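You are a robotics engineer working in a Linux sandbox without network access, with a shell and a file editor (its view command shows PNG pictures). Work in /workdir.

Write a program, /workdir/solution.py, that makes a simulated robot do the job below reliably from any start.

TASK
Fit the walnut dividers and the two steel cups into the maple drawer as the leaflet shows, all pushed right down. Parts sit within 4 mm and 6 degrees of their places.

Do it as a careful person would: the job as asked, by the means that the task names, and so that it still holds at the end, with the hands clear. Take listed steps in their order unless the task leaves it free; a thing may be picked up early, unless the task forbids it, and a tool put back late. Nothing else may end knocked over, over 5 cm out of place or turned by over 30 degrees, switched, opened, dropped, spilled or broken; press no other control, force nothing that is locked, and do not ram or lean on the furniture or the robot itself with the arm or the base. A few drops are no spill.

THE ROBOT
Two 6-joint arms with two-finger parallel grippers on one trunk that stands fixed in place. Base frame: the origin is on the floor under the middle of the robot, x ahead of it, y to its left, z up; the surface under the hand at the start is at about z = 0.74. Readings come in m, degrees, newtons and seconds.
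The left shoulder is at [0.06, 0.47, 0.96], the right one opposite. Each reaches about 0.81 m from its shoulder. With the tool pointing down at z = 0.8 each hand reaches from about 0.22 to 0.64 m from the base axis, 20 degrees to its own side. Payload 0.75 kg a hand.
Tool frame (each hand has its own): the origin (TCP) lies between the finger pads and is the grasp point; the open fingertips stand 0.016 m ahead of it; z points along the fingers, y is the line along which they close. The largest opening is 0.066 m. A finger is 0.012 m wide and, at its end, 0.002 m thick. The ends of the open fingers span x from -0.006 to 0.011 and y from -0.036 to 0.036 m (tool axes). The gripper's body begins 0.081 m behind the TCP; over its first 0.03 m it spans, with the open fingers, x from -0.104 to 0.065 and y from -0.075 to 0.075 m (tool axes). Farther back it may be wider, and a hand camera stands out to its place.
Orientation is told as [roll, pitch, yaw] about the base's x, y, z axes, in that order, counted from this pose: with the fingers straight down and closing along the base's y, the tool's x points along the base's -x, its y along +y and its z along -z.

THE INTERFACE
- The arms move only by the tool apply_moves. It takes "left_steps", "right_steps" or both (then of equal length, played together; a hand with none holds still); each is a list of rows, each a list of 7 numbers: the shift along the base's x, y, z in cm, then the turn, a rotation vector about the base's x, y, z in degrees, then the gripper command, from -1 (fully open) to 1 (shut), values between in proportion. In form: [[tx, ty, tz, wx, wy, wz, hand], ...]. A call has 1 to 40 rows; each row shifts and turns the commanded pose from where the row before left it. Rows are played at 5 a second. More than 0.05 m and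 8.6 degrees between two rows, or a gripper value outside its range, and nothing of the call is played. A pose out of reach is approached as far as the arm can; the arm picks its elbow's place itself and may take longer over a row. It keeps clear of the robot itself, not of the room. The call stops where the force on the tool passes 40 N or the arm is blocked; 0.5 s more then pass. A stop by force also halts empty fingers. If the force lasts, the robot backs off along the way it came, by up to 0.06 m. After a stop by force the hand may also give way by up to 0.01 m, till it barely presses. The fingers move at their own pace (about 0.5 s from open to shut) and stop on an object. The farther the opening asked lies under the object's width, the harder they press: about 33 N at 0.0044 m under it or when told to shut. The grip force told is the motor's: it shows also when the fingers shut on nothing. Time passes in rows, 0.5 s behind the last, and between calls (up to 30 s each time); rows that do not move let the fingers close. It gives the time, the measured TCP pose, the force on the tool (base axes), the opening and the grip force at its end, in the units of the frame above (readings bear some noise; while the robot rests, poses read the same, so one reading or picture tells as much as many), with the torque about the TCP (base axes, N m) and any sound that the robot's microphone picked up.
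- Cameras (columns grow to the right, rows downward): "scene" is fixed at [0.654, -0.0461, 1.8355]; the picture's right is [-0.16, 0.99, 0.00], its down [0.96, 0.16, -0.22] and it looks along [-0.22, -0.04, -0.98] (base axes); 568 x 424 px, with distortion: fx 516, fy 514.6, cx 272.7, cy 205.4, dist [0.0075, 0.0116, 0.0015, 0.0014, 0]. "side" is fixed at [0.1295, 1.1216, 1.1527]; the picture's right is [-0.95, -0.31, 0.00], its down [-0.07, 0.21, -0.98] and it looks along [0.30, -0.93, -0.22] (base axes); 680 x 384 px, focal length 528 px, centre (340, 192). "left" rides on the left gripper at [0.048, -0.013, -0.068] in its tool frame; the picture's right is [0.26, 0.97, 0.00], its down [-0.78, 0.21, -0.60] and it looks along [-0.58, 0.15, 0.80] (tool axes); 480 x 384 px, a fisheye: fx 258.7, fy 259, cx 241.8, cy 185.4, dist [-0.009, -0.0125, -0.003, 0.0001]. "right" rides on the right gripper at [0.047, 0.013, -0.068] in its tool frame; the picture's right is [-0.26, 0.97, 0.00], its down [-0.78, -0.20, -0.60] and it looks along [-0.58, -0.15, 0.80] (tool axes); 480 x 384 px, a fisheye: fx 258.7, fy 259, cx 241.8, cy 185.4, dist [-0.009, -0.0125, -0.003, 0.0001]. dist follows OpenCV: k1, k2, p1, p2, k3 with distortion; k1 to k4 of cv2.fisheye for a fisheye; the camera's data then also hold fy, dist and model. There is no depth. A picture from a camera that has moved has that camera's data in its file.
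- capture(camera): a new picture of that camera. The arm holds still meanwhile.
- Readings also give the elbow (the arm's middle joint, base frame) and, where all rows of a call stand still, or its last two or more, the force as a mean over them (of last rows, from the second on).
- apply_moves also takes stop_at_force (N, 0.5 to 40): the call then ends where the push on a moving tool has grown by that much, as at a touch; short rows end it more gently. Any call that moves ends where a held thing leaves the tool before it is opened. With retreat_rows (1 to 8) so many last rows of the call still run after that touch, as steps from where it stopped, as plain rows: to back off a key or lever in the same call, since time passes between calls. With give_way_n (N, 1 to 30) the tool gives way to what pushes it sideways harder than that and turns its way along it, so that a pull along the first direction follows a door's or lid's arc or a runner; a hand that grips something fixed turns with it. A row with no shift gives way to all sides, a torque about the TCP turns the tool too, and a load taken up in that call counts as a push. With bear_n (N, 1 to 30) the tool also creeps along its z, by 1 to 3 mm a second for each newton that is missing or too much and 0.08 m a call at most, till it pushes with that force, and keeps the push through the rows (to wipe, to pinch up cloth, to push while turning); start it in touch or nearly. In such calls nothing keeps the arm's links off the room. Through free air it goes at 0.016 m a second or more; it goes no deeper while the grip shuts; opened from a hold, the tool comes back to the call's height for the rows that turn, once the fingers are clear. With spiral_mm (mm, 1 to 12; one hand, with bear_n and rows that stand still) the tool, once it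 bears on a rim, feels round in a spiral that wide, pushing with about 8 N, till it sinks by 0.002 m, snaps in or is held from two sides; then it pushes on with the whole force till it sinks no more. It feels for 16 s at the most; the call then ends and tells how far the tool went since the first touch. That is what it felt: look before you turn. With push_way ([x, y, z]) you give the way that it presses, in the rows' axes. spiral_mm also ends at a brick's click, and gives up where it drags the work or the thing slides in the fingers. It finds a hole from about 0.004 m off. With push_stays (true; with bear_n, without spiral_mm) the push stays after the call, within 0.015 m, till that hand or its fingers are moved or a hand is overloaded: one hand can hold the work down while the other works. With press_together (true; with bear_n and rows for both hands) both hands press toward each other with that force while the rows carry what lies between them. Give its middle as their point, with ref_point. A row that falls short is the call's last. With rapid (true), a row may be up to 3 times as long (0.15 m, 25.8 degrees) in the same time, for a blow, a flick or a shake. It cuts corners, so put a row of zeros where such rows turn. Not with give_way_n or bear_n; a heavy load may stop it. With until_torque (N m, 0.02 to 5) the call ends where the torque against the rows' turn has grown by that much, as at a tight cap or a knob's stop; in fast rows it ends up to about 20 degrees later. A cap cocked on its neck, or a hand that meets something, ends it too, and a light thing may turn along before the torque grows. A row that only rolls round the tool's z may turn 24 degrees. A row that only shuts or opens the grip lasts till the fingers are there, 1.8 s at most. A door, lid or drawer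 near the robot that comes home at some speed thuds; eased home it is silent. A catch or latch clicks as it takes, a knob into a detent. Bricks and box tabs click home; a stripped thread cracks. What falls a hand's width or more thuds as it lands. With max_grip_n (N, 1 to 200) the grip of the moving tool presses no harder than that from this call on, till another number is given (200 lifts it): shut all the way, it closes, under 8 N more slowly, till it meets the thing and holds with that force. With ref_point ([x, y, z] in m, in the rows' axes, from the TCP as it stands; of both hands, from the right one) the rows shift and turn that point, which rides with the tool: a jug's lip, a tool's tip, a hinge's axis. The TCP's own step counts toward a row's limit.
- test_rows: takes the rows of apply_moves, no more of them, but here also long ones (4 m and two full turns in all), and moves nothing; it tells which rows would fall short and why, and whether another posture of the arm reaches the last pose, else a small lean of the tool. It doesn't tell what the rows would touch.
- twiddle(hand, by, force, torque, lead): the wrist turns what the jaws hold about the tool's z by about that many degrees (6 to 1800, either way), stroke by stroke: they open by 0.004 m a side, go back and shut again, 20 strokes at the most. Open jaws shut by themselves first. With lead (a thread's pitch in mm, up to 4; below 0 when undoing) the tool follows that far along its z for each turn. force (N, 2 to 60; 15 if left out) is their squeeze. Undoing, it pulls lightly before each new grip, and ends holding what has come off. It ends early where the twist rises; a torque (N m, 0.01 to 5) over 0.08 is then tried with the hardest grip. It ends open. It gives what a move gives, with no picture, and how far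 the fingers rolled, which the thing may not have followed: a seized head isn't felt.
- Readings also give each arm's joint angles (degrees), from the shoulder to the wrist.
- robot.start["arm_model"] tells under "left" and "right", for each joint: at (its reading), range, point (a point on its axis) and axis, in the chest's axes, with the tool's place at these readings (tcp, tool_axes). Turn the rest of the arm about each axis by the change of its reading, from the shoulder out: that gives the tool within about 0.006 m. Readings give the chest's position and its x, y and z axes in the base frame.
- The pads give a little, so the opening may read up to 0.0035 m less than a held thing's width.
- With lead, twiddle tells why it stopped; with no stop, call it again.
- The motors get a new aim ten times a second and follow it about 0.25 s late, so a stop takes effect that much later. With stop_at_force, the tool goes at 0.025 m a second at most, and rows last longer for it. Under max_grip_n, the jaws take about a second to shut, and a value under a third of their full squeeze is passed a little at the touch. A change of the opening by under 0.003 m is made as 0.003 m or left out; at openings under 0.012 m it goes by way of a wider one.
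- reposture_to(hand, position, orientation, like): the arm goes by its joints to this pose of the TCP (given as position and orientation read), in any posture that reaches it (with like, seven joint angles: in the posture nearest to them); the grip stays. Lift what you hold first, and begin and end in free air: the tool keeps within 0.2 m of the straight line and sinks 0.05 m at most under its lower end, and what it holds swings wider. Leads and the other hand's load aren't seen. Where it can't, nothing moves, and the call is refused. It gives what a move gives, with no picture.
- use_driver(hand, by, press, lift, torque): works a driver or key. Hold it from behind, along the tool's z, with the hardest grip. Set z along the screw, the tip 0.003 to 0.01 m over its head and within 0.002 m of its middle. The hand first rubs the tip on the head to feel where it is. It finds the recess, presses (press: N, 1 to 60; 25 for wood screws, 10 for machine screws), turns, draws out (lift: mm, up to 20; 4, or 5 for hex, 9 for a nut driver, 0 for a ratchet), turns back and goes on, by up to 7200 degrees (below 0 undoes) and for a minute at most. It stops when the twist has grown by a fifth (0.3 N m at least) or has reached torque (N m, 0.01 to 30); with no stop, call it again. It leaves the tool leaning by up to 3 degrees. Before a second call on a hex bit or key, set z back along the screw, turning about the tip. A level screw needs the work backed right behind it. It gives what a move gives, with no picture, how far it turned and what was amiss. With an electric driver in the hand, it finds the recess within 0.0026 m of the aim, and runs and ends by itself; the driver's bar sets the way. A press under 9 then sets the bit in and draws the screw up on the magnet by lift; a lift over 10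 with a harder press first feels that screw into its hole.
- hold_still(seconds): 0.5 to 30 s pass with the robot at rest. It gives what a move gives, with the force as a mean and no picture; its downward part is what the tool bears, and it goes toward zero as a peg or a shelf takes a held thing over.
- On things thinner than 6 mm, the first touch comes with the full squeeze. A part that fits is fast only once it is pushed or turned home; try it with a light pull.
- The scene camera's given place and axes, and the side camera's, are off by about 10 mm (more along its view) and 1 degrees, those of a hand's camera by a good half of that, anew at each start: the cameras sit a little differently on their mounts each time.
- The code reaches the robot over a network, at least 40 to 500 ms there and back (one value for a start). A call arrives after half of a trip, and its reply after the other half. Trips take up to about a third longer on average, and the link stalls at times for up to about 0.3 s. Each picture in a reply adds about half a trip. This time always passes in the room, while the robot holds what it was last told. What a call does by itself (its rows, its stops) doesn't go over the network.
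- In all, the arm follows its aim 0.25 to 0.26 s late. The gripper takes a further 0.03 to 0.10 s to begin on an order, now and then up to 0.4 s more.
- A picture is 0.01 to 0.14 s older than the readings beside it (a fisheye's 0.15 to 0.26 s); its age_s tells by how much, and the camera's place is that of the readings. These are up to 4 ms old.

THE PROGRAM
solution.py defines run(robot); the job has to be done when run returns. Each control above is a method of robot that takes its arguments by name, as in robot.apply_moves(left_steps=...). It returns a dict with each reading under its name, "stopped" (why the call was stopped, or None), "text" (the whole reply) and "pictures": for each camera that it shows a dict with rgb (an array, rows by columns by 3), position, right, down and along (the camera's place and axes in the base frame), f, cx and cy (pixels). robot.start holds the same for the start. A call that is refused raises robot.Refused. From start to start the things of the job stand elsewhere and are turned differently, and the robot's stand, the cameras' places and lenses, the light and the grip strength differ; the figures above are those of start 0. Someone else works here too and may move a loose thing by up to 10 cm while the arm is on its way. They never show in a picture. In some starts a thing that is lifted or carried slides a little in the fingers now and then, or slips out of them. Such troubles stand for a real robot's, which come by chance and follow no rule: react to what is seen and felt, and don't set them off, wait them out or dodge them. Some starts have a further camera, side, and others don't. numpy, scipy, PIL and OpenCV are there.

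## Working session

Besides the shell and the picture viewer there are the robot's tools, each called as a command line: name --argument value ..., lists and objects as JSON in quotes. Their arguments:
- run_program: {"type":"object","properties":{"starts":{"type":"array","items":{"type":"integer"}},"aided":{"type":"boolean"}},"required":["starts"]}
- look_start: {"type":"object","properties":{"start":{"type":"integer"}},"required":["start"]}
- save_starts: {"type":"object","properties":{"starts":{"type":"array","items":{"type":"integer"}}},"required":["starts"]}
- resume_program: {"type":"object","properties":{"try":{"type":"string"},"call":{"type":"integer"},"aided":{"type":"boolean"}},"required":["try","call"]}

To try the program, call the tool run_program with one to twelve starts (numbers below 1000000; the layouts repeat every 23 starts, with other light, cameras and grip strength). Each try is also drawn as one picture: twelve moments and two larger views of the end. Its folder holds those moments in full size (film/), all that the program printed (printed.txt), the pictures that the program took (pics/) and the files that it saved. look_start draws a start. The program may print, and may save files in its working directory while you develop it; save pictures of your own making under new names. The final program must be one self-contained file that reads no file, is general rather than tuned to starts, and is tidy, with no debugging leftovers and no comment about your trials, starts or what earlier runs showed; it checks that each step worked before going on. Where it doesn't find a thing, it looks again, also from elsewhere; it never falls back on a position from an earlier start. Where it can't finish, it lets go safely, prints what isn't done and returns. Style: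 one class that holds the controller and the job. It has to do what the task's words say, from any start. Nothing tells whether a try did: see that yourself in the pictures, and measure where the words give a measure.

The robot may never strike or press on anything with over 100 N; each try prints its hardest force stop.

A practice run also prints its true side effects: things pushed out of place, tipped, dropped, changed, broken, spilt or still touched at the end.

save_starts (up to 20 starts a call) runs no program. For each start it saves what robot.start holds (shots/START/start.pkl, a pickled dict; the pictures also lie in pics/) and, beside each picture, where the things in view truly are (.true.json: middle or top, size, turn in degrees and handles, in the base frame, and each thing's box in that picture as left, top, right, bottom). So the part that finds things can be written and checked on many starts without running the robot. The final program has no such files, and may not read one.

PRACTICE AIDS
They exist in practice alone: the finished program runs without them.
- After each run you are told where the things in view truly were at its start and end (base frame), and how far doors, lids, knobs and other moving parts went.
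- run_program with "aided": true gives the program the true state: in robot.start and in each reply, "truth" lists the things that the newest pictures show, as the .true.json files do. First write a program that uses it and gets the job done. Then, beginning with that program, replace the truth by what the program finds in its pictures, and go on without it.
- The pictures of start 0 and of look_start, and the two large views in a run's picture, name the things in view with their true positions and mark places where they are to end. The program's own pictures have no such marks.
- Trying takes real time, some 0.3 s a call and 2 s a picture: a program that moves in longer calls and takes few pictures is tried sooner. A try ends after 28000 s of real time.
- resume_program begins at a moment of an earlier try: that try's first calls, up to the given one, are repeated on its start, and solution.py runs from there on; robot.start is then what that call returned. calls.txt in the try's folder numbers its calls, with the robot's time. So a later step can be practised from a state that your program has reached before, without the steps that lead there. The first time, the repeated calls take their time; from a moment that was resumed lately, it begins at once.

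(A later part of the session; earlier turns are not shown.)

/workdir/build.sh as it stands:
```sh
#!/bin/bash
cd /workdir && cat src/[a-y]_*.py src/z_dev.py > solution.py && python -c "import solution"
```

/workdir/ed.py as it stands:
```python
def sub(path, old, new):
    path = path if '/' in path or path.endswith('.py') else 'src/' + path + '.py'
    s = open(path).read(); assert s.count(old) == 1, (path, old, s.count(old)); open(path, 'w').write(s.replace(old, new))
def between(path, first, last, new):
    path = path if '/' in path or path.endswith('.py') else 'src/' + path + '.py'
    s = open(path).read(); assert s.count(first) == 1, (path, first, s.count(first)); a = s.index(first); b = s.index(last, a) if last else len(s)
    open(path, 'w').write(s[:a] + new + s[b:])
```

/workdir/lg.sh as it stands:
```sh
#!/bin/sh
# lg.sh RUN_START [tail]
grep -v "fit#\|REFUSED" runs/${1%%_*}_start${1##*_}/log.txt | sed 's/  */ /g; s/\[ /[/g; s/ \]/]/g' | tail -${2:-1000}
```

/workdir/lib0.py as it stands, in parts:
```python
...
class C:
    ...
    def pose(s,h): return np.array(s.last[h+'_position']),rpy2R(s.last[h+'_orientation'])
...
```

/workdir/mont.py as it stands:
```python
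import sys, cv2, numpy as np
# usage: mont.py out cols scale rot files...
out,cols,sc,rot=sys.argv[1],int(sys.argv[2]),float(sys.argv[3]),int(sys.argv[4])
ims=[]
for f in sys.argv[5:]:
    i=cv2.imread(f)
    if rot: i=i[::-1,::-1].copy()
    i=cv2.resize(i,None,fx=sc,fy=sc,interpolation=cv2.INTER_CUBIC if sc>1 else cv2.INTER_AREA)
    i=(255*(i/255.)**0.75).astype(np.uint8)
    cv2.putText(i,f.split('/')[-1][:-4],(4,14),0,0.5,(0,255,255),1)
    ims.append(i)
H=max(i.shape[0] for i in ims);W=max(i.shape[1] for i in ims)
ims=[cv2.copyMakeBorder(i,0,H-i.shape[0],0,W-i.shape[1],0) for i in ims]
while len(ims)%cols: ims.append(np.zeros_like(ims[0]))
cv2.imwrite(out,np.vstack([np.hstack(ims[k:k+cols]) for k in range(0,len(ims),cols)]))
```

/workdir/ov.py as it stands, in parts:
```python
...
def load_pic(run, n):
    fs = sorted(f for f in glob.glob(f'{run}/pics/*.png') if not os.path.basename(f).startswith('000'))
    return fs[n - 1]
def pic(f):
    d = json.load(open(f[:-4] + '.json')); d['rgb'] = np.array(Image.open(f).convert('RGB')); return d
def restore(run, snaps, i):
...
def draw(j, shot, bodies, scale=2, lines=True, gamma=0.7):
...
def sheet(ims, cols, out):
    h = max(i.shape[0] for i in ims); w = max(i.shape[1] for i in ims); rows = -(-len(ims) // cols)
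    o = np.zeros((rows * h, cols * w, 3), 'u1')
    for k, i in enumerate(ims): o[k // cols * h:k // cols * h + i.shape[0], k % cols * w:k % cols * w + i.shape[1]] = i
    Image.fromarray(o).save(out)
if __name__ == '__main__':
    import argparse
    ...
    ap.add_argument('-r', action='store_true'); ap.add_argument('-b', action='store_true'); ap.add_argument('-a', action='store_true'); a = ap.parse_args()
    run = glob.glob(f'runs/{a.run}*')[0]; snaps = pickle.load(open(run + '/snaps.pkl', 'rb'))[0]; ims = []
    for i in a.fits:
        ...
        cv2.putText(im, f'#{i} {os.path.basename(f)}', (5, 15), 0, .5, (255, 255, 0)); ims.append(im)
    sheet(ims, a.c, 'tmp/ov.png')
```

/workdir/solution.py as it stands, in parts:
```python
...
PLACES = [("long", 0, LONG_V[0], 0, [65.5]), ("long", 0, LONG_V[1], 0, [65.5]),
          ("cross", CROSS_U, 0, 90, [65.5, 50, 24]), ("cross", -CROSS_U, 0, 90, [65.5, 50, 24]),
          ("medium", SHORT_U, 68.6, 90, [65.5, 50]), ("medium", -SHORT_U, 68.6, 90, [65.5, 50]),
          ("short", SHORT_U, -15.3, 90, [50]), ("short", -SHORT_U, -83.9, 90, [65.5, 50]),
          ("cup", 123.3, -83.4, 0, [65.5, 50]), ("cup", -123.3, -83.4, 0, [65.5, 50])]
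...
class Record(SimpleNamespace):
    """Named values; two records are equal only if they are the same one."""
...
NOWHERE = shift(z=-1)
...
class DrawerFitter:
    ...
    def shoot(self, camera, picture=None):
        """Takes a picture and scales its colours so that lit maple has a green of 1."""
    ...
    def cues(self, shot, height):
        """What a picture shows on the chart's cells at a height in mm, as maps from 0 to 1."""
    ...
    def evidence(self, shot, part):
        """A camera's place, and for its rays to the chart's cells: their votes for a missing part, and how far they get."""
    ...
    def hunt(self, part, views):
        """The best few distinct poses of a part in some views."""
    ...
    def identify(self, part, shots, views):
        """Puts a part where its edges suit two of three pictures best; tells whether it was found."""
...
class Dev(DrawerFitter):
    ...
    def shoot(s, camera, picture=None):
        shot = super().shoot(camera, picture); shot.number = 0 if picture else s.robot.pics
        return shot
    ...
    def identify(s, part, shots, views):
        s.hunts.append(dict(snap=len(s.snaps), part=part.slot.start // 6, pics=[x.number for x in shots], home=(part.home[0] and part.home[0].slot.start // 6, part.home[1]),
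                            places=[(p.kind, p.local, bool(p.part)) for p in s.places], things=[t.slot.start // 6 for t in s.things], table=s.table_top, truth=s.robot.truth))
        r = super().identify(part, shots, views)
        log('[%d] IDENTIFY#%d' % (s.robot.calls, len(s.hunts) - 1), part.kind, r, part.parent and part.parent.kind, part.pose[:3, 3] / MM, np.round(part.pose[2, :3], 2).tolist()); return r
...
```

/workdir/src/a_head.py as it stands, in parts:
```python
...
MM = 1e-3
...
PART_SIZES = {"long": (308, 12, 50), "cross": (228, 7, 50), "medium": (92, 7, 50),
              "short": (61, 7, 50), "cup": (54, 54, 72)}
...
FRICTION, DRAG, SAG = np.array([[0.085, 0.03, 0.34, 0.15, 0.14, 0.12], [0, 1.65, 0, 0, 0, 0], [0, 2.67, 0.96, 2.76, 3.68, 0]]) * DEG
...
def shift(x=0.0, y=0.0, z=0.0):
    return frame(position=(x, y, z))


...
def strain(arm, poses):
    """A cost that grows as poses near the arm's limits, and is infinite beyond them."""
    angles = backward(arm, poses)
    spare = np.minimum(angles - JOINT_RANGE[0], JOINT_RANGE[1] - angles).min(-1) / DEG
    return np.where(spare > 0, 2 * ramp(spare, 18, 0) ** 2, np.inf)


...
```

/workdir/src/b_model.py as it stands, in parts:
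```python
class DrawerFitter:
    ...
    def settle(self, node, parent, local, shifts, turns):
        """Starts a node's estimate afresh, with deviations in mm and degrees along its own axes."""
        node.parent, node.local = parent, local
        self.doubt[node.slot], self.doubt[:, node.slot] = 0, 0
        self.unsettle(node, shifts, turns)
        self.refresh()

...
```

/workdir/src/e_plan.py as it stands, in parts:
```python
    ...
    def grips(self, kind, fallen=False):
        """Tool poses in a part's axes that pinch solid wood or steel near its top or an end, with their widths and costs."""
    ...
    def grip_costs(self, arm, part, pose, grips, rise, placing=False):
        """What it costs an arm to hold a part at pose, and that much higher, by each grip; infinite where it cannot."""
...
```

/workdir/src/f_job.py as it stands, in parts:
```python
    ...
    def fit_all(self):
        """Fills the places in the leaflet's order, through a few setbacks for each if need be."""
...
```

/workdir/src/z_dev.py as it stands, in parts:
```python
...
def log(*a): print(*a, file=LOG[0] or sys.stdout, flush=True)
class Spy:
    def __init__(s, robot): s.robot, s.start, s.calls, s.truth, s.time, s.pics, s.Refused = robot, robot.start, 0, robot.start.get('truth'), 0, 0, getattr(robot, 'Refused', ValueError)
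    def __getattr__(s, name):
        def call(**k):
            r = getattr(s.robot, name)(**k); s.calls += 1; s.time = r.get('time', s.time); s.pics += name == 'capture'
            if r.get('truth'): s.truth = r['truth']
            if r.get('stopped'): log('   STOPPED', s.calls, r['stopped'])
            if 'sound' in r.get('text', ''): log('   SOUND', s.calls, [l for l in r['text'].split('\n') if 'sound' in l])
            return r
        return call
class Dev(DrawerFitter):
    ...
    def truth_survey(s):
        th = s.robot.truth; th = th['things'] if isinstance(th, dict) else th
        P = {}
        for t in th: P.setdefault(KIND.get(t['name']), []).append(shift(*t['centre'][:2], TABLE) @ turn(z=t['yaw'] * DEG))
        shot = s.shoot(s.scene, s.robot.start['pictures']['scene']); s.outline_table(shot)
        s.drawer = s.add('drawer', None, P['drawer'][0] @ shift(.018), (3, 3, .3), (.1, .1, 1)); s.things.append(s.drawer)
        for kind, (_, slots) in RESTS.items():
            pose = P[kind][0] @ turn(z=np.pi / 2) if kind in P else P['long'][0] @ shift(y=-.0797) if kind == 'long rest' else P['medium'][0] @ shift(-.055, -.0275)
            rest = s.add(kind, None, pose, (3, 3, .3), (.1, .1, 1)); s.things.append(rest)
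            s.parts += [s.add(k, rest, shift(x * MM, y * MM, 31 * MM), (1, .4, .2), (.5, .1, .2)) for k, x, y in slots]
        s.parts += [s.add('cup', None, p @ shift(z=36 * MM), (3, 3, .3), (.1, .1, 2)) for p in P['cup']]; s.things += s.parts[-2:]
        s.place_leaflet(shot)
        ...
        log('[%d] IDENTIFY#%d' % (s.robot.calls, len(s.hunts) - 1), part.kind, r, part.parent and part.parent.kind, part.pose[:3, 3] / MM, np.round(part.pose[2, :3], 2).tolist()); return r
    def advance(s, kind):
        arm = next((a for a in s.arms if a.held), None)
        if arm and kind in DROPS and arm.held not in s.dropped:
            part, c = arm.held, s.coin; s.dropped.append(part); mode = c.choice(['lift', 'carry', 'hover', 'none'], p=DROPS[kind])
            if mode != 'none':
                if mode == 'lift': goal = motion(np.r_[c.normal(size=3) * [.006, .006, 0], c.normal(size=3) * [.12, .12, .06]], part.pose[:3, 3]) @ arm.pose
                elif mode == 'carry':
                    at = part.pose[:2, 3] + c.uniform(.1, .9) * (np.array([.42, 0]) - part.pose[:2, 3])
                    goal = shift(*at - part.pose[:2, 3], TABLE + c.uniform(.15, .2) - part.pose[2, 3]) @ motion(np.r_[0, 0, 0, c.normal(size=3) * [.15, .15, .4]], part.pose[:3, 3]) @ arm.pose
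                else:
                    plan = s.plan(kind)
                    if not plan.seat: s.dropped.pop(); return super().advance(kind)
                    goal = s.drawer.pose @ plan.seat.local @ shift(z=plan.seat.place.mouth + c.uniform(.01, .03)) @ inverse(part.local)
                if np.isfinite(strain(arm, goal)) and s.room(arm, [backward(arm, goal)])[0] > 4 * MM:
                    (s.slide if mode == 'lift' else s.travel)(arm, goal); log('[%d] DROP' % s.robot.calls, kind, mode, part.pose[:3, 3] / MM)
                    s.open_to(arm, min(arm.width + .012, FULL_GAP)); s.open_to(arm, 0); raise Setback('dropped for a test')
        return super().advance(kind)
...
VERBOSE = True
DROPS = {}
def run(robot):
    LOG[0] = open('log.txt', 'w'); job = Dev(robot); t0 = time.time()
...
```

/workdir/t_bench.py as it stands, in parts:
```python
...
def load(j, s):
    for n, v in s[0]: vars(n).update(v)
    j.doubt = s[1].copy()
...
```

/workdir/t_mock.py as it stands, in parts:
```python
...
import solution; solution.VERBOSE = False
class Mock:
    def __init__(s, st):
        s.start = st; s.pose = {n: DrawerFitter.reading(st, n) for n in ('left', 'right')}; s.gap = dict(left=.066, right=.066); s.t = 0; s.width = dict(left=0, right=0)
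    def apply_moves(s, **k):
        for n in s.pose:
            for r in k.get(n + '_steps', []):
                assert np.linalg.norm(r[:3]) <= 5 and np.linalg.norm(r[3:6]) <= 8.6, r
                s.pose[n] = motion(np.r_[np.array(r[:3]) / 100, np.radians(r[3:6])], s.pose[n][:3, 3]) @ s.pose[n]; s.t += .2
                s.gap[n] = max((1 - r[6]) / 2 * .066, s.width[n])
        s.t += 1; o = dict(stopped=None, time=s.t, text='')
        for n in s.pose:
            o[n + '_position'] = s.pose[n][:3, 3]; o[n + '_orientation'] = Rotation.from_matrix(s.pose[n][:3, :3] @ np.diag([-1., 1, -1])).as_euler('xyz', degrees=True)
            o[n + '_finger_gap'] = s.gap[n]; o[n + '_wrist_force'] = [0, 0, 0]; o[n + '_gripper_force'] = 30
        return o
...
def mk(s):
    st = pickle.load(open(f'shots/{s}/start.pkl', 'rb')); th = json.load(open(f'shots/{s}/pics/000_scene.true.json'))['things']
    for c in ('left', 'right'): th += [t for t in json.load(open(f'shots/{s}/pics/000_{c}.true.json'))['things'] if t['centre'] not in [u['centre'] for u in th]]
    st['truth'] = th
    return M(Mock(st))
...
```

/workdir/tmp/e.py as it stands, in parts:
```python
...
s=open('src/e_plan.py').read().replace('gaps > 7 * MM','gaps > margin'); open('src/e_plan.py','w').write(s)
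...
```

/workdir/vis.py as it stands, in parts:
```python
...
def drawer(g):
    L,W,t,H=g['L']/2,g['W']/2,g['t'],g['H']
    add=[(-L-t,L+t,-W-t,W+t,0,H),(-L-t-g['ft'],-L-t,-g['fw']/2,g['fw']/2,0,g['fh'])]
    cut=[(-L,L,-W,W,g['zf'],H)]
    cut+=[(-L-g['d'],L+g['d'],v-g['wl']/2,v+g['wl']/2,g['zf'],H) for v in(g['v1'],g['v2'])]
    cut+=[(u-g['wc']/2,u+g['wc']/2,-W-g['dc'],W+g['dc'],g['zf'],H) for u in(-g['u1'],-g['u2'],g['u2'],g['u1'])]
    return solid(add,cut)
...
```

```bash
cd /workdir; export OMP_NUM_THREADS=1 OPENBLAS_NUM_THREADS=1; cat > t_why3.py <<'E'
import sys; from t_mock import *
solution.FRICTION[:] = 1e-6; solution.SAG[:] = 0; solution.DRAG[:] = 0
j = mk(int(sys.argv[1])); j.log = []; j.truth_survey(); j.blind = True; kind = sys.argv[2]
print('drawer', j.drawer.pose[:3, 3] / MM)
for p in j.parts: print(p.kind, p.pose[:3, 3] / MM, '%.0f' % np.degrees(np.arctan2(p.pose[1, 0], p.pose[0, 0])))
g = j.grips(kind)
for p in j.parts:
    if p.kind == kind:
        for a in j.arms:
            c = j.grip_costs(a, p, p.pose, g, .06); st = np.maximum(strain(a, p.pose @ g.pose), strain(a, shift(z=.06) @ p.pose @ g.pose)); i = np.argmin(c + g.cost)
            print(p.pose[:3, 3] / MM, a.name, 'reachable', np.isfinite(st).sum(), 'free', np.isfinite(c).sum(), 'best %.1f' % (c + g.cost)[i], g.pose[i][:3, 3] / MM, g.pose[i][:3, 2])
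E
python t_why3.py 10 medium; python t_mock.py 10 -v | tail -5
```

```text
drawer [441.1 -79.9 740. ]
long [ 512. -322.  771.] 5
long [ 516.6 -374.7  771. ] 5
cross [ 521.2 -427.3  771. ] 5
cross [ 525.8 -479.9  771. ] 5
medium [510. 186. 771.] 0
medium [510. 131. 771.] 0
short [385. 186. 771.] 0
short [385. 131. 771.] 0
cup [616. 192. 776.] -93
cup [678. 301. 776.] 94
[510. 186. 771.] left reachable 704 free 481 best 0.0 [-5.  0. 15.] [ 0.  0. -1.]
[510. 186. 771.] right reachable 0 free 0 best inf [-35.   0.  15.] [ 1.   0.  -0.3]
[510. 131. 771.] left reachable 703 free 0 best inf [-35.   0.  15.] [ 1.   0.  -0.3]
[510. 131. 771.] right reachable 0 free 0 best inf [-35.   0.  15.] [ 1.   0.  -0.3]
[76 262s] PLAN medium pick cost 5.1 left at=-30,0 w=7 lean=37 cam=+1 right at=10,-0 w=7 lean=-30 cam=+1
[84 287s] PLAN medium held cost 3.8 left at=-30,0 w=7 lean=37 cam=+1 right at=10,-0 w=7 lean=-30 cam=+1
[95 327s] PLAN medium held cost 0.6 right at=10,-0 w=7 lean=-30 cam=+1 lift 0 [30.  68.6]
no hand can bring the medium divider to its place; looking again
10 sim 374 pics 108 cpu 16 |lo:r r0.0/0(25,26)|lo:r r0.0/0(31,21)|cr:r r0.0/0(25,26)|cr:r r2.1/5(25,26)|me:l >r3.8/None r0.6/0(25,26) FAIL RuntimeError("Setback('no hand can bring the medium divider to its place')") fit_all>report
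```

```bash
cd /workdir; export OMP_NUM_THREADS=1 OPENBLAS_NUM_THREADS=1; mkdir -p tmp/old; cat src_019/[a-y]_*.py src_019/z_dev.py > tmp/old/solution.py; cp t_mock.py t_why3.py tmp/old/; python tmp/old/t_why3.py 10 medium | tail -4; python - <<'E'
import json
for t in json.load(open('shots/10/pics/000_scene.true.json'))['things']: print(t['name'], t['centre'], t.get('size'), t.get('yaw'))
E
python mont.py tmp/m.png 2 1.5 0 shots/10/pics/000_scene.png shots/10/pics/000_left.png
```

```text
[510. 186. 771.] left reachable 704 free 479 best 0.0 [-5.  0. 15.] [ 0.  0. -1.]
[510. 186. 771.] right reachable 0 free 0 best inf [-35.   0.  15.] [ 1.   0.  -0.3]
[510. 131. 771.] left reachable 703 free 0 best inf [-35.   0.  15.] [ 1.   0.  -0.3]
[510. 131. 771.] right reachable 0 free 0 best inf [-35.   0.  15.] [ 1.   0.  -0.3]
maple drawer [0.443, -0.062, 0.79] [0.364, 0.274, 0.1] -96.0
long divider [0.512, -0.322, 0.771] [0.308, 0.012, 0.05] 5.0
notched cross divider [0.521, -0.428, 0.771] [0.228, 0.007, 0.05] 5.0
medium divider [0.51, 0.186, 0.771] [0.092, 0.007, 0.05] 0.0
short divider [0.385, 0.185, 0.771] [0.061, 0.007, 0.05] 0.0
square steel cup [0.616, 0.192, 0.776] [0.054, 0.054, 0.072] -93.0
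long divider [0.517, -0.375, 0.771] [0.308, 0.012, 0.05] 5.0
notched cross divider [0.526, -0.481, 0.771] [0.228, 0.007, 0.05] 5.0
medium divider [0.509, 0.241, 0.771] [0.092, 0.007, 0.05] 0.0
short divider [0.384, 0.24, 0.771] [0.061, 0.007, 0.05] 0.0
square steel cup [0.678, 0.301, 0.776] [0.054, 0.054, 0.072] 94.0
```

View /workdir/tmp/m.png

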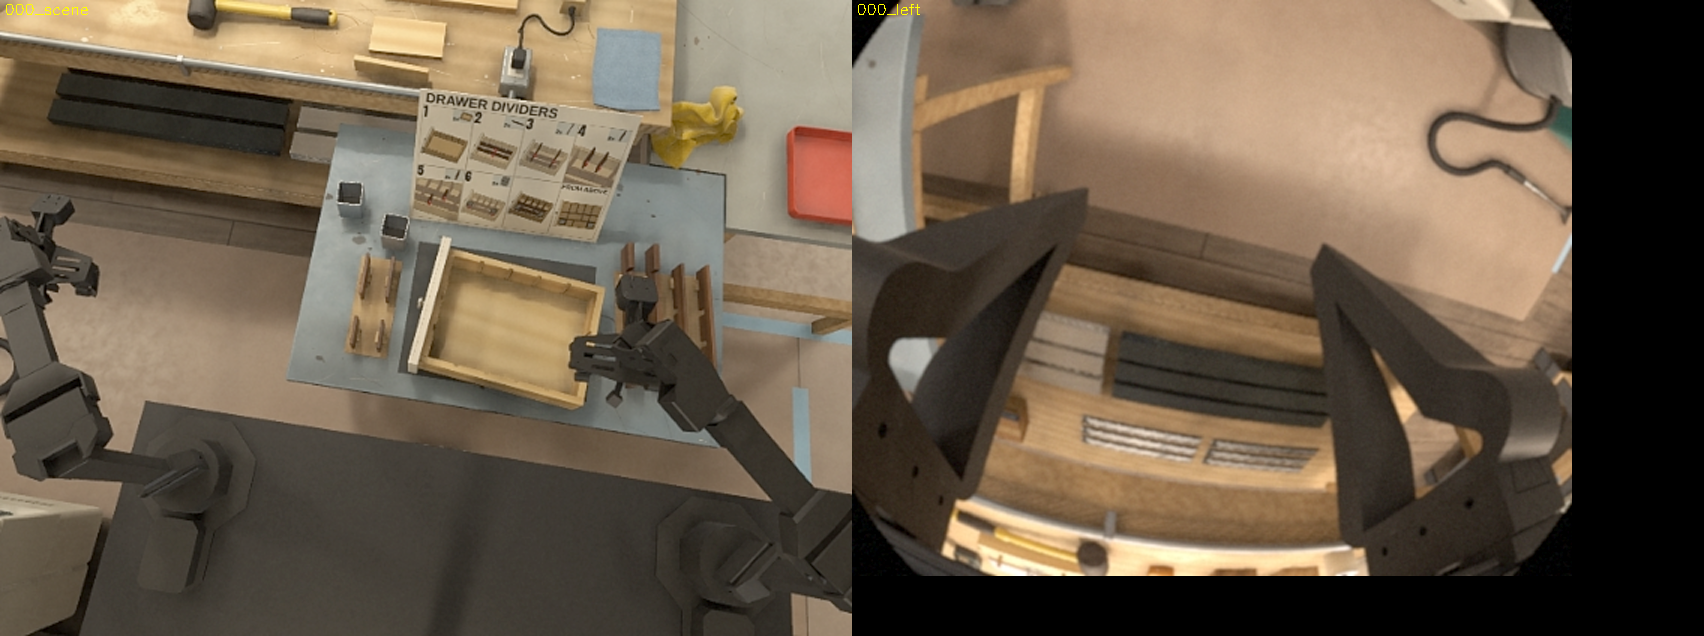

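```bash
cd /workdir; export OMP_NUM_THREADS=1 OPENBLAS_NUM_THREADS=1; python - <<'E'
from ed import *
sub('z_dev', "else P['medium'][0] @ shift(-.055, -.0275)", "else max(P['medium'], key=lambda p: p[1, 3]) @ shift(-.055, -.0275)")
sub('z_dev', "DROPS = {}\n", "DROPS = {k: (.45, .25, .2, .1) for k in PART_SIZES}\n")
sub('z_dev', "    def advance(s, kind):", '''    def fit_all(s):
        while True:
            try: return super().fit_all()
            except Failure as e:
                if not DROPS or any(a.held for a in s.arms): raise
                place = next(p for p in s.places if not p.part); log('GIVE UP', e)
                part = next((p for p in s.strays if p.kind == place.kind), None) or next(p for p in s.parts if p.kind == place.kind and p.parent is not s.drawer)
                if part.kind in ('long', 'cross') and part.parent is None and s.drawer.pose[1, 3] - .2 < part.last[1, 3] < s.drawer.pose[1, 3] + .2: raise
                s.strays = []; s.shunned = []; place.part = part; s.parts.remove(part); s.things = [t for t in s.things if t is not part]; s.settle(part, None, part.pose, 0, 0)
    def advance(s, kind):''')
sub('z_dev', "if arm and kind in DROPS and arm.held not in s.dropped:", "if arm and kind in DROPS and arm.held not in s.dropped and not isinstance(s.robot.robot, Mocked):")
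sub('z_dev', "class Spy:", "class Mocked: pass\nclass Spy:")
sub('t_mock.py', "class Mock:", "class Mock(Mocked):")
E
./build.sh; python t_mock.py 10
```

```text
10 sim 841 pics 218 cpu 69 |lo:r r0.0/0(25,26)|lo:r r0.0/0(31,21)|cr:r r0.0/0(25,26)|cr:r r2.1/5(25,26)|me:l >r2.9/None r0.0/0(25,26)|me:l >r4.3/None r1.1/0(25,26)|sh:l l1.2/0(25,26)|sh:l >r5.3/None r1.3/5(25,26)|cuw:l l0.9/5(20,26)|cu:l >r4.0/None r0.8/5(31,50)
```

run_program --starts '[140,148]'

```text
start 140: the program ran to its end; ended at 1265 s after 404 calls; force stops 0; side effects: insert rail1 on the floor; picture: runs/020_start140/film.png
truly, at the start (base frame, m): maple drawer middle [0.486, -0.037, 0.79], turned -87.0 degrees; long divider middle [0.487, -0.286, 0.771], turned 2.0 degrees; notched cross divider middle [0.491, -0.392, 0.771], turned 2.0 degrees; medium divider middle [0.475, 0.23, 0.771], turned -3.0 degrees; short divider middle [0.35, 0.235, 0.771], turned -3.0 degrees; square steel cup middle [0.729, 0.168, 0.776], turned 60.0 degrees; long divider middle [0.489, -0.339, 0.771], turned 2.0 degrees; notched cross divider middle [0.493, -0.445, 0.771], turned 2.0 degrees; medium divider middle [0.477, 0.284, 0.771], turned -3.0 degrees; short divider middle [0.352, 0.29, 0.771], turned -3.0 degrees; square steel cup middle [0.675, 0.262, 0.776], turned 161.0 degrees; short divider rest middle [0.421, 0.259, 0.749], turned -93.0 degrees
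truly, at the end (base frame, m): maple drawer middle [0.486, -0.035, 0.79], turned -87.0 degrees; long divider middle [0.438, -0.054, 0.774], turned -87.0 degrees; notched cross divider middle [0.482, 0.039, 0.774], turned 3.0 degrees; medium divider middle [0.475, 0.23, 0.771], turned -2.0 degrees; short divider middle [0.35, 0.235, 0.771], turned -2.0 degrees; square steel cup middle [0.729, 0.168, 0.776], turned 60.0 degrees; long divider middle [0.439, -0.698, 0.149], turned 0.0 degrees; notched cross divider middle [0.491, -0.143, 0.774], turned 3.0 degrees; medium divider middle [0.389, 0.177, 0.747], turned -134.0 degrees; short divider middle [0.352, 0.29, 0.771], turned -2.0 degrees; square steel cup middle [0.675, 0.262, 0.776], turned 161.0 degrees
dropped for a test; looking again
the long divider has left the right hand
dropped for a test; looking again
the long divider has left the right hand
no hand can bring the long divider to its place; looking again
no hand can bring the long divider to its place; looking again
no hand can bring the long divider to its place; looking again
no hand can bring the long divider to its place; looking again
no hand can bring the long divider to its place; looking again
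no hand can bring the long divider to its place; looking again
no hand can bring the long divider to its place; looking again
dropped for a test; looking again
the notched cross divider has left the right hand
dropped for a test; looking again
the medium divider has left the left hand
the medium divider is not where it should be; looking again
the medium divider is not where it should be; looking again
the medium divider is not where it should be; looking again
the medium divider is not where it should be; looking again
the medium divider is not where it should be; looking again
the medium divider is not where it should be; looking again
the medium divider is not where it should be; looking again
Stopped because a medium divider could not be fitted. Not fitted: medium divider, medium divider, short divider, short divider, steel cup, steel cup.
placed 4 sim 1265 real 1317 cpu 224 pics 157

start 148: the program ran to its end; ended at 2493 s after 779 calls; force stops 0; side effects: none; picture: runs/020_start148/film.png
truly, at the start (base frame, m): maple drawer middle [0.443, -0.062, 0.79], turned -96.0 degrees; long divider middle [0.512, -0.322, 0.771], turned 5.0 degrees; notched cross divider middle [0.521, -0.428, 0.771], turned 5.0 degrees; medium divider middle [0.51, 0.186, 0.771], turned 0.0 degrees; short divider middle [0.385, 0.185, 0.771], turned 0.0 degrees; square steel cup middle [0.616, 0.192, 0.776], turned -93.0 degrees; long divider middle [0.517, -0.375, 0.771], turned 5.0 degrees; notched cross divider middle [0.526, -0.481, 0.771], turned 5.0 degrees; medium divider middle [0.509, 0.241, 0.771], turned 0.0 degrees; short divider middle [0.384, 0.24, 0.771], turned 0.0 degrees; square steel cup middle [0.678, 0.301, 0.776], turned 94.0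 degrees; long divider rest middle [0.519, -0.402, 0.749], turned -85.0 degrees
truly, at the end (base frame, m): maple drawer middle [0.443, -0.061, 0.79], turned -96.0 degrees; long divider middle [0.461, -0.08, 0.774], turned -96.0 degrees; notched cross divider middle [0.432, -0.169, 0.774], turned -6.0 degrees; medium divider middle [0.513, -0.056, 0.774], turned 173.0 degrees; short divider middle [0.392, 0.152, 0.747], turned 1.0 degrees; square steel cup middle [0.427, 0.721, 0.028], turned -58.0 degrees; long divider middle [0.393, -0.073, 0.774], turned -96.0 degrees; notched cross divider middle [0.452, 0.013, 0.774], turned -6.0 degrees; medium divider middle [0.507, -0.115, 0.774], turned 173.0 degrees; short divider middle [0.282, 0.181, 0.743], turned -123.0 degrees; square steel cup middle [0.372, 0.054, 0.785], turned 84.0 degrees
dropped for a test; looking again
the long divider has left the right hand
dropped for a test; looking again
the notched cross divider has left the right hand
dropped for a test; looking again
the notched cross divider has left the right hand
dropped for a test; looking again
the medium divider has left the left hand
dropped for a test; looking again
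the medium divider has left the left hand
dropped for a test; looking again
the short divider has left the left hand
dropped for a test; looking again
the short divider has left the left hand
no hand can bring the short divider to its place; looking again
no hand can bring the short divider to its place; looking again
no hand can bring the short divider to its place; looking again
no hand can bring the short divider to its place; looking again
no hand can bring the short divider to its place; looking again
no hand can bring the short divider to its place; looking again
no hand can bring the short divider to its place; looking again
no hand can bring the short divider to its place; looking again
no hand can bring the short divider to its place; looking again
no hand can bring the short divider to its place; looking again
no hand can bring the short divider to its place; looking again
no hand can bring the short divider to its place; looking again
no hand can bring the short divider to its place; looking again
no hand can bring the short divider to its place; looking again
dropped for a test; looking again
the steel cup has left the left hand
no hand can bring the steel cup to its place; looking again
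placed 10 sim 2493 real 2532 cpu 577 pics 316
```

```bash
cd /workdir; for r in 020_140 020_148; do ./lg.sh $r 2000 | grep "PLAN.*pick\|IDENT\|DROP\|GIVE\|SETB\|STOP" | grep -v "for a test" | sed 's/SETBACK //; s/divider//' | cut -c1-130 | awk '{k=$0; sub(/^\[[^]]*\] /,"",k); gsub(/#[0-9]+/,"",k); k=substr(k,1,22); c[k]++; if (c[k]<=3 || $2=="DROP") print}' ; echo; done
```

```text
[20 74s] PLAN long pick cost 0.2 right at=0,0 w=12 lean=0 cam=-1 lift 0 [0. -49.4]
[31] DROP long carry [450.6 -144.4 913.3]
[46] IDENTIFY#0 long True None [480.7 -123.9 795.9] [-0.25, 0.96, -0.11]
[47 162s] PLAN long pick cost 7.0 right at=-15,13 w=50 lean=-54 cam=+1 left at=20,-0 w=12 lean=-30 cam=+1
[100 263s] PLAN long pick cost 0.9 right at=0,0 w=12 lean=-22 cam=-1 lift 0 [0. 18.8]
[112] DROP long lift [488.2 -333.2 838.5]
[126] IDENTIFY#1 long True None [491.4 -360.8 766.2] [-0.0, 1.0, 0.02]
[129 357s] no hand can bring the long  to its place
[135] IDENTIFY#2 long True None [491.5 -360.6 766.1] [-0.0, 1.0, 0.01]
[138 408s] no hand can bring the long  to its place
[147 457s] no hand can bring the long  to its place
GIVE UP a long  could not be fitted
[183 658s] PLAN cross pick cost 0.0 right at=0,0 w=7 lean=0 cam=-1 lift 0 [91.6 0.]
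[194] DROP cross lift [490.2 -447.2 838.8]
[206] IDENTIFY#8 cross True long rest [487.5 -447.1 771.1] [-0.0, -0.05, 1.0]
[209 736s] PLAN cross pick cost 0.0 right at=0,0 w=7 lean=0 cam=-1 lift 0 [91.6 0.]
[249 812s] PLAN cross pick cost 6.0 right at=100,0 w=7 lean=-7 cam=-1 left at=-10,0 w=7 lean=22 cam=+1
[307 940s] PLAN medium pick cost 4.0 left at=35,0 w=7 lean=-22 cam=-1 right at=-35,0 w=7 lean=30 cam=-1
[318] DROP medium carry [465. 224.5 927.7]
[331] IDENTIFY#9 medium True None [381.6 -360.5 765.5] [0.02, 0.99, 0.1]
[334 1027s] PLAN medium pick cost 9.7 right at=-22,15 w=50 lean=-90 cam=+1 left at=20,0 w=7 lean=-30 cam=-1
[349 1071s] the medium  is not where it should be
[357 1099s] the medium  is not where it should be
[366 1127s] the medium  is not where it should be
 STOPPED 404 stopped in row 4 (right hand): the held thing left the tool; the commanded pose is now the measured one

[20 64s] PLAN long pick cost 0.1 right at=0,0 w=12 lean=0 cam=-1 lift 0 [0. -49.4]
[31] DROP long lift [514.7 -310.9 837.4]
[43] IDENTIFY#0 long True None [516.7 -339. 765.1] [0.0, 1.0, 0.0]
[46 143s] PLAN long pick cost 1.6 right at=0,0 w=12 lean=0 cam=-1 lift 0 [0. -49.4]
[84 205s] PLAN long pick cost 10.6 right at=2,12 w=50 lean=-90 cam=-1 left at=-50,0 w=12 lean=30 cam=-1
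[137 298s] PLAN cross pick cost 0.2 right at=-20,0 w=7 lean=-7 cam=-1 lift 0 [91.6 0.]
[148] DROP cross lift [514. -421.2 839.9]
[162] IDENTIFY#1 cross True long rest [519.7 -429.1 771.] [-0.0, -0.0, 1.0]
[165 386s] PLAN cross pick cost 0.1 right at=-20,0 w=7 lean=0 cam=-1 lift 0 [91.6 0.]
[205 458s] PLAN cross pick cost 2.8 right at=-20,0 w=7 lean=15 cam=-1 lift 0 [-91.6 0.]
[216] DROP cross carry [479.7 -274.9 896.1]
[229] IDENTIFY#2 cross True None [483.1 -276.6 765.] [0.0, 0.0, 1.0]
[232 541s] PLAN cross pick cost 4.6 right at=-80,0 w=7 lean=7 cam=-1 lift 0 [-91.6 0.]
[272 614s] PLAN medium pick cost 4.2 left at=-35,0 w=7 lean=45 cam=+1 right at=5,-0 w=7 lean=-23 cam=+1
[283] DROP medium lift [504.7 242.9 837.7]
[297] IDENTIFY#3 medium True None [488. 221.1 759.8] [-0.23, 0.97, 0.02]
[300 704s] PLAN medium pick cost 5.5 left at=-35,0 w=7 lean=22 cam=+1 right at=15,-0 w=7 lean=-38 cam=+1
[311] DROP medium lift [511.6 184.7 840.1]
[323] IDENTIFY#4 medium True None [490. 223.1 760.8] [-0.25, 0.97, 0.01]
[331] IDENTIFY#5 medium False None [0. 0. -1000.] [0.0, 0.0, 1.0]
[338] IDENTIFY#6 medium True None [521.7 182.6 773.3] [0.07, -0.3, 0.95]
[341 866s] PLAN medium pick cost 5.3 left at=32,15 w=50 lean=-90 cam=-1 right at=-15,0 w=7 lean=15 cam=-1
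[451 1084s] PLAN short pick cost 1.3 left at=5,0 w=7 lean=7 cam=-1 lift 0 [-30. -83.9]
[462] DROP short lift [388. 250.8 838.9]
[476] IDENTIFY#7 short True None [280.7 181.5 742.] [-0.01, 1.0, 0.01]
[479 1171s] PLAN short pick cost 1.2 left at=-10,0 w=7 lean=-15 cam=+1 lift 0 [-30. -83.9]
[490] DROP short carry [388.4 154.2 932.3]
[504] IDENTIFY#8 short True None [280.6 181.2 742.6] [-0.0, 1.0, 0.01]
[512] IDENTIFY#9 short False None [0. 0. -1000.] [0.0, 0.0, 1.0]
[515] IDENTIFY#10 short False None [0. 0. -1000.] [0.0, 0.0, 1.0]
[521] IDENTIFY#11 short False None [0. 0. -1000.] [0.0, 0.0, 1.0]
[528] IDENTIFY#13 short True None [391.6 152.6 749.1] [-0.03, 0.95, -0.31]
[530 1366s] no hand can bring the short  to its place
[561 1517s] no hand can bring the short  to its place
[589 1662s] no hand can bring the short  to its place
GIVE UP a short  could not be fitted
GIVE UP a short  could not be fitted
[681 2101s] PLAN cup pick cost 1.5 left at=0,26 w=1 lean=15 cam=+1 lift 5 [-123.3 -83.4]
[693] DROP cup carry [518.9 99.7 934.5]
[703] IDENTIFY#35 cup False None [0. 0. -1000.] [0.0, 0.0, 1.0]
[707] IDENTIFY#36 cup False None [0. 0. -1000.] [0.0, 0.0, 1.0]
[711] IDENTIFY#37 cup True None [607.3 25.1 827.8] [-0.32, -0.93, 0.16]
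[713 2253s] PLAN cup pick cost 2.0 left at=-26,0 w=1 lean=-30 cam=-1 lift 5 [-123.3 -83.4]
[762] IDENTIFY#38 cup False None [0. 0. -1000.] [0.0, 0.0, 1.0]
GIVE UP a steel cup that was dropped or moved was not found
```

```bash
cd /workdir; export OMP_NUM_THREADS=1 OPENBLAS_NUM_THREADS=1; cat > t_hunt.py <<'E'
"""t_hunt.py RUN:hunt# ... [-v] [-n no picture]: replays identify"""
from ov import *
import solution, time; solution.VERBOSE = '-v' in sys.argv
cache = {}
def setup(arg):
    r, i = arg.split(':'); run = 'runs/' + r.replace('_', '_start')
    if run not in cache: cache[run] = pickle.load(open(run + '/snaps.pkl', 'rb'))
    snaps, _, hunts = cache[run]; h = hunts[int(i)]
    j, _, _, _ = restore(run, snaps, h['snap']); part = j.nodes[h['part']]; j.robot.truth = None
    j.scene = [n for n in j.nodes if n.kind == 'camera' and n.name == 'scene'][0]; j.table_top = h['table']; j.things = [j.nodes[k] for k in h['things']]; j.last_scores = []; j.shunned = []
    j0, shot0, _, _ = restore(run, snaps, 0); j.scene.clutter = j0.cues(shot0, 0)
    j.places = [Record(kind=k, local=l, part=p or None, mouth=g[4][0] * MM, gates=np.array(g[4]) * MM) for (k, l, p), g in zip(h['places'], PLACES)]
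    part.home = (h['home'][0] and j.nodes[h['home'][0]], h['home'][1]); j.strays = [part]; j.settle(part, None, NOWHERE, 0, 0)
    shots = [j.shoot(c, pic(load_pic(run, n))) for c, n in zip([a.camera for a in j.arms] + [j.scene], h['pics'])]
    arms, j.arms = j.arms, []; above = j.evidence(shots[2], part); j.arms = arms
    return j, part, shots, [above] + [j.evidence(s, part) for s in shots[:2]], h
if __name__ == '__main__':
    ims = []
    for arg in [a for a in sys.argv[1:] if ':' in a]:
        j, part, shots, views, h = setup(arg); g = j.hunt(part, views[:1]); print(arg, 'scene guess', g[0][:3, 3] / MM, np.round(j.last_scores[0], 2)); j.identify(part, shots, views); print('   ', np.round(j.last_scores, 2).tolist())
        if '-n' not in sys.argv:
            ims += [draw(j, s, [part], 1, part.pose[2, 3] > 0)[:384, :480] for s in shots[:2]]
            V = np.stack([views[k][1][..., 0] for k in (1, 2, 0)], -1); ims.append((127 + 127 * V[::-1, ::-1]).astype('u1'))
    if ims: sheet(ims, 3, 'tmp/ov.png')
E
python t_hunt.py 020_148:5 020_148:9 020_148:10 020_148:37
```

```text
020_148:5 scene guess [446.1 397.2 751.1] 0.19
[0] IDENTIFY#0 medium False None [    0.     0. -1000.] [0.0, 0.0, 1.0]
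    [1.34, 1.2, 1.2, 1.19, 1.14, 1.12]
020_148:9 scene guess [391.7 154.7 746.9] 0.68
[0] IDENTIFY#0 short False None [    0.     0. -1000.] [0.0, 0.0, 1.0]
    [1.54, 1.54, 1.53, 1.44, 1.25, 1.23]
020_148:10 scene guess [391.8 154.1 747.9] 0.68
[0] IDENTIFY#0 short False None [    0.     0. -1000.] [0.0, 0.0, 1.0]
    [1.57, 1.34, 1.34, 1.34, 1.34, 1.34]
020_148:37 scene guess [778.5 437.1 790.8] 0.22
[0] IDENTIFY#0 cup False None [    0.     0. -1000.] [0.0, 0.0, 1.0]
    [2.41, 2.41, 2.38, 2.34, 2.33, 2.32]
```

View /workdir/tmp/ov.png

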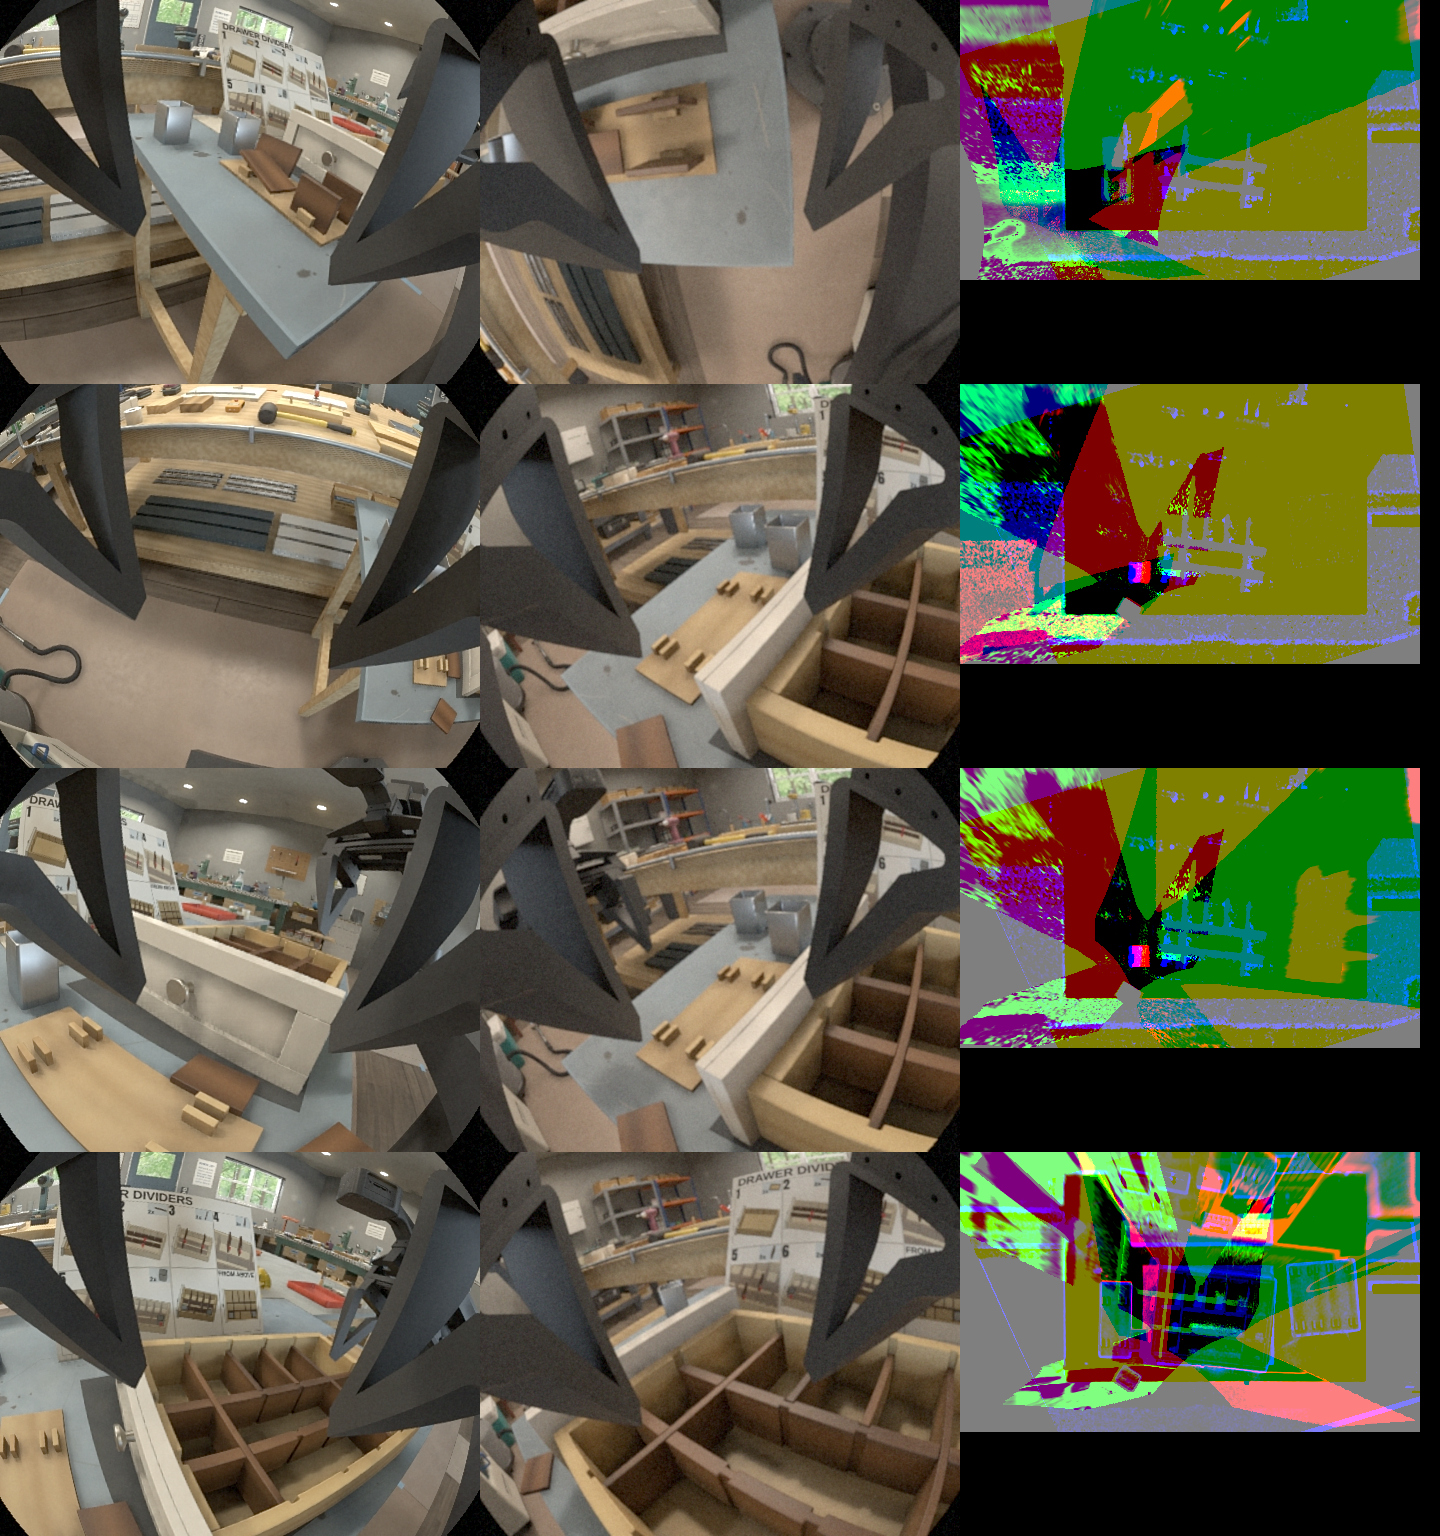

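```bash
cd /workdir; export OMP_NUM_THREADS=1 OPENBLAS_NUM_THREADS=1; python t_hunt.py 020_148:5 020_148:10 020_148:13 -v -n | grep -v "fit#[0-9]" | awk 'NR%1==0' | cut -c1-120 | awk '/trial None/{n++; if (n%2==0) next} {print}'
```

```text
020_148:5 scene guess [446.1 397.2 751.1] 0.19
    fit# trial short rest [507.9 186.3 770.9] [-0.0, -0.0, 1.0] [0.19, 0.0, 0.38]
    fit# trial drawer [ 506.  -114.8  774.4] [0.0, -0.0, 1.0] [0.0, 0.0, 0.0]
    fit# trial drawer [512.6 -55.2 774.3] [0.0, -0.0, 1.0] [0.0, 0.0, 0.0]
    fit# trial None [346.8 372.2 814.8] [-0.99, 0.07, 0.1] [0.21, 0.25, 0.05]
    fit# trial None [361.8 395.3 802.2] [0.6, 0.62, 0.5] [0.0, 0.12, 0.03]
    fit# trial None [364.8 387.4 806.3] [0.58, 0.68, 0.45] [0.0, 0.24, 0.03]
    fit# trial None [368.4 396.  798.9] [0.38, 0.59, 0.71] [0.0, 0.21, 0.0]
    fit# trial None [368.7 402.  797.2] [0.55, 0.64, 0.54] [0.0, 0.2, 0.0]
    fit# trial None [370.4 458.3 799.9] [-0.38, 0.63, 0.68] [0.09, 0.1, 0.0]
[0] IDENTIFY#0 medium False None [    0.     0. -1000.] [0.0, 0.0, 1.0]
    [1.34, 1.2, 1.2, 1.19, 1.14, 1.12]
020_148:10 scene guess [391.8 154.1 747.9] 0.68
    fit# trial short rest [381.7 193.4 771. ] [-0.0, -0.0, 1.0] [0.27, 0.0, 0.0]
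    fit# trial drawer [ 422.5 -105.6  774.2] [0.0, -0.0, 1.0] [0.0, 0.0, 0.15]
    fit# trial drawer [360.9 -38.4 773.9] [0.0, -0.0, 1.0] [0.0, 0.0, 0.0]
    fit# trial None [261.6 257.  821. ] [-0.72, -0.2, 0.67] [0.0, 0.38, 0.0]
    fit# trial None [392.1 153.  745.3] [0.01, -0.99, 0.13] [0.75, 0.0, 0.0]
    fit# trial None [266.1 375.4 769.3] [-0.09, 0.48, 0.87] [0.0, 0.4, 0.12]
    fit# trial None [387.  149.9 749.6] [0.28, -0.96, -0.06] [0.69, 0.0, 0.0]
[0] IDENTIFY#0 short False None [    0.     0. -1000.] [0.0, 0.0, 1.0]
    [1.57, 1.34, 1.34, 1.34, 1.34, 1.34]
020_148:13 scene guess [391.8 155.  746.1] 0.68
    fit# trial short rest [381.6 193.4 771. ] [-0.0, -0.0, 1.0] [0.05, 0.0, 0.0]
    fit# trial drawer [ 422.5 -105.6  774.2] [0.0, -0.0, 1.0] [0.0, 0.0, 0.15]
    fit# trial drawer [360.9 -38.4 774. ] [0.0, -0.0, 1.0] [0.0, 0.0, 0.0]
    fit# trial None [390.1 152.7 749.3] [-0.05, 0.97, 0.23] [0.47, 0.0, 0.8]
    fit# trial None [391.7 151.2 753.3] [-0.16, 0.95, 0.25] [0.7, 0.0, 0.7]
    fit# trial None [390.5 151.4 753.1] [-0.08, -0.99, 0.12] [0.6, 0.0, 0.83]
    fit# trial None [389.3 152.  760.4] [-0.52, 0.85, 0.07] [0.59, 0.0, 0.73]
    fit# trial None [387.5 145.3 756.1] [0.02, 1.0, 0.06] [0.6, 0.0, 0.61]
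    fit# trial None [388.7 149.9 752.8] [0.21, 0.97, 0.09] [0.0, 0.0, 0.4]
[0] IDENTIFY#0 short True None [391.7 151.2 753.3] [-0.16, -0.96, -0.25]
    [0.77, 0.77, 0.77, 0.77, 0.77, 0.77]
```

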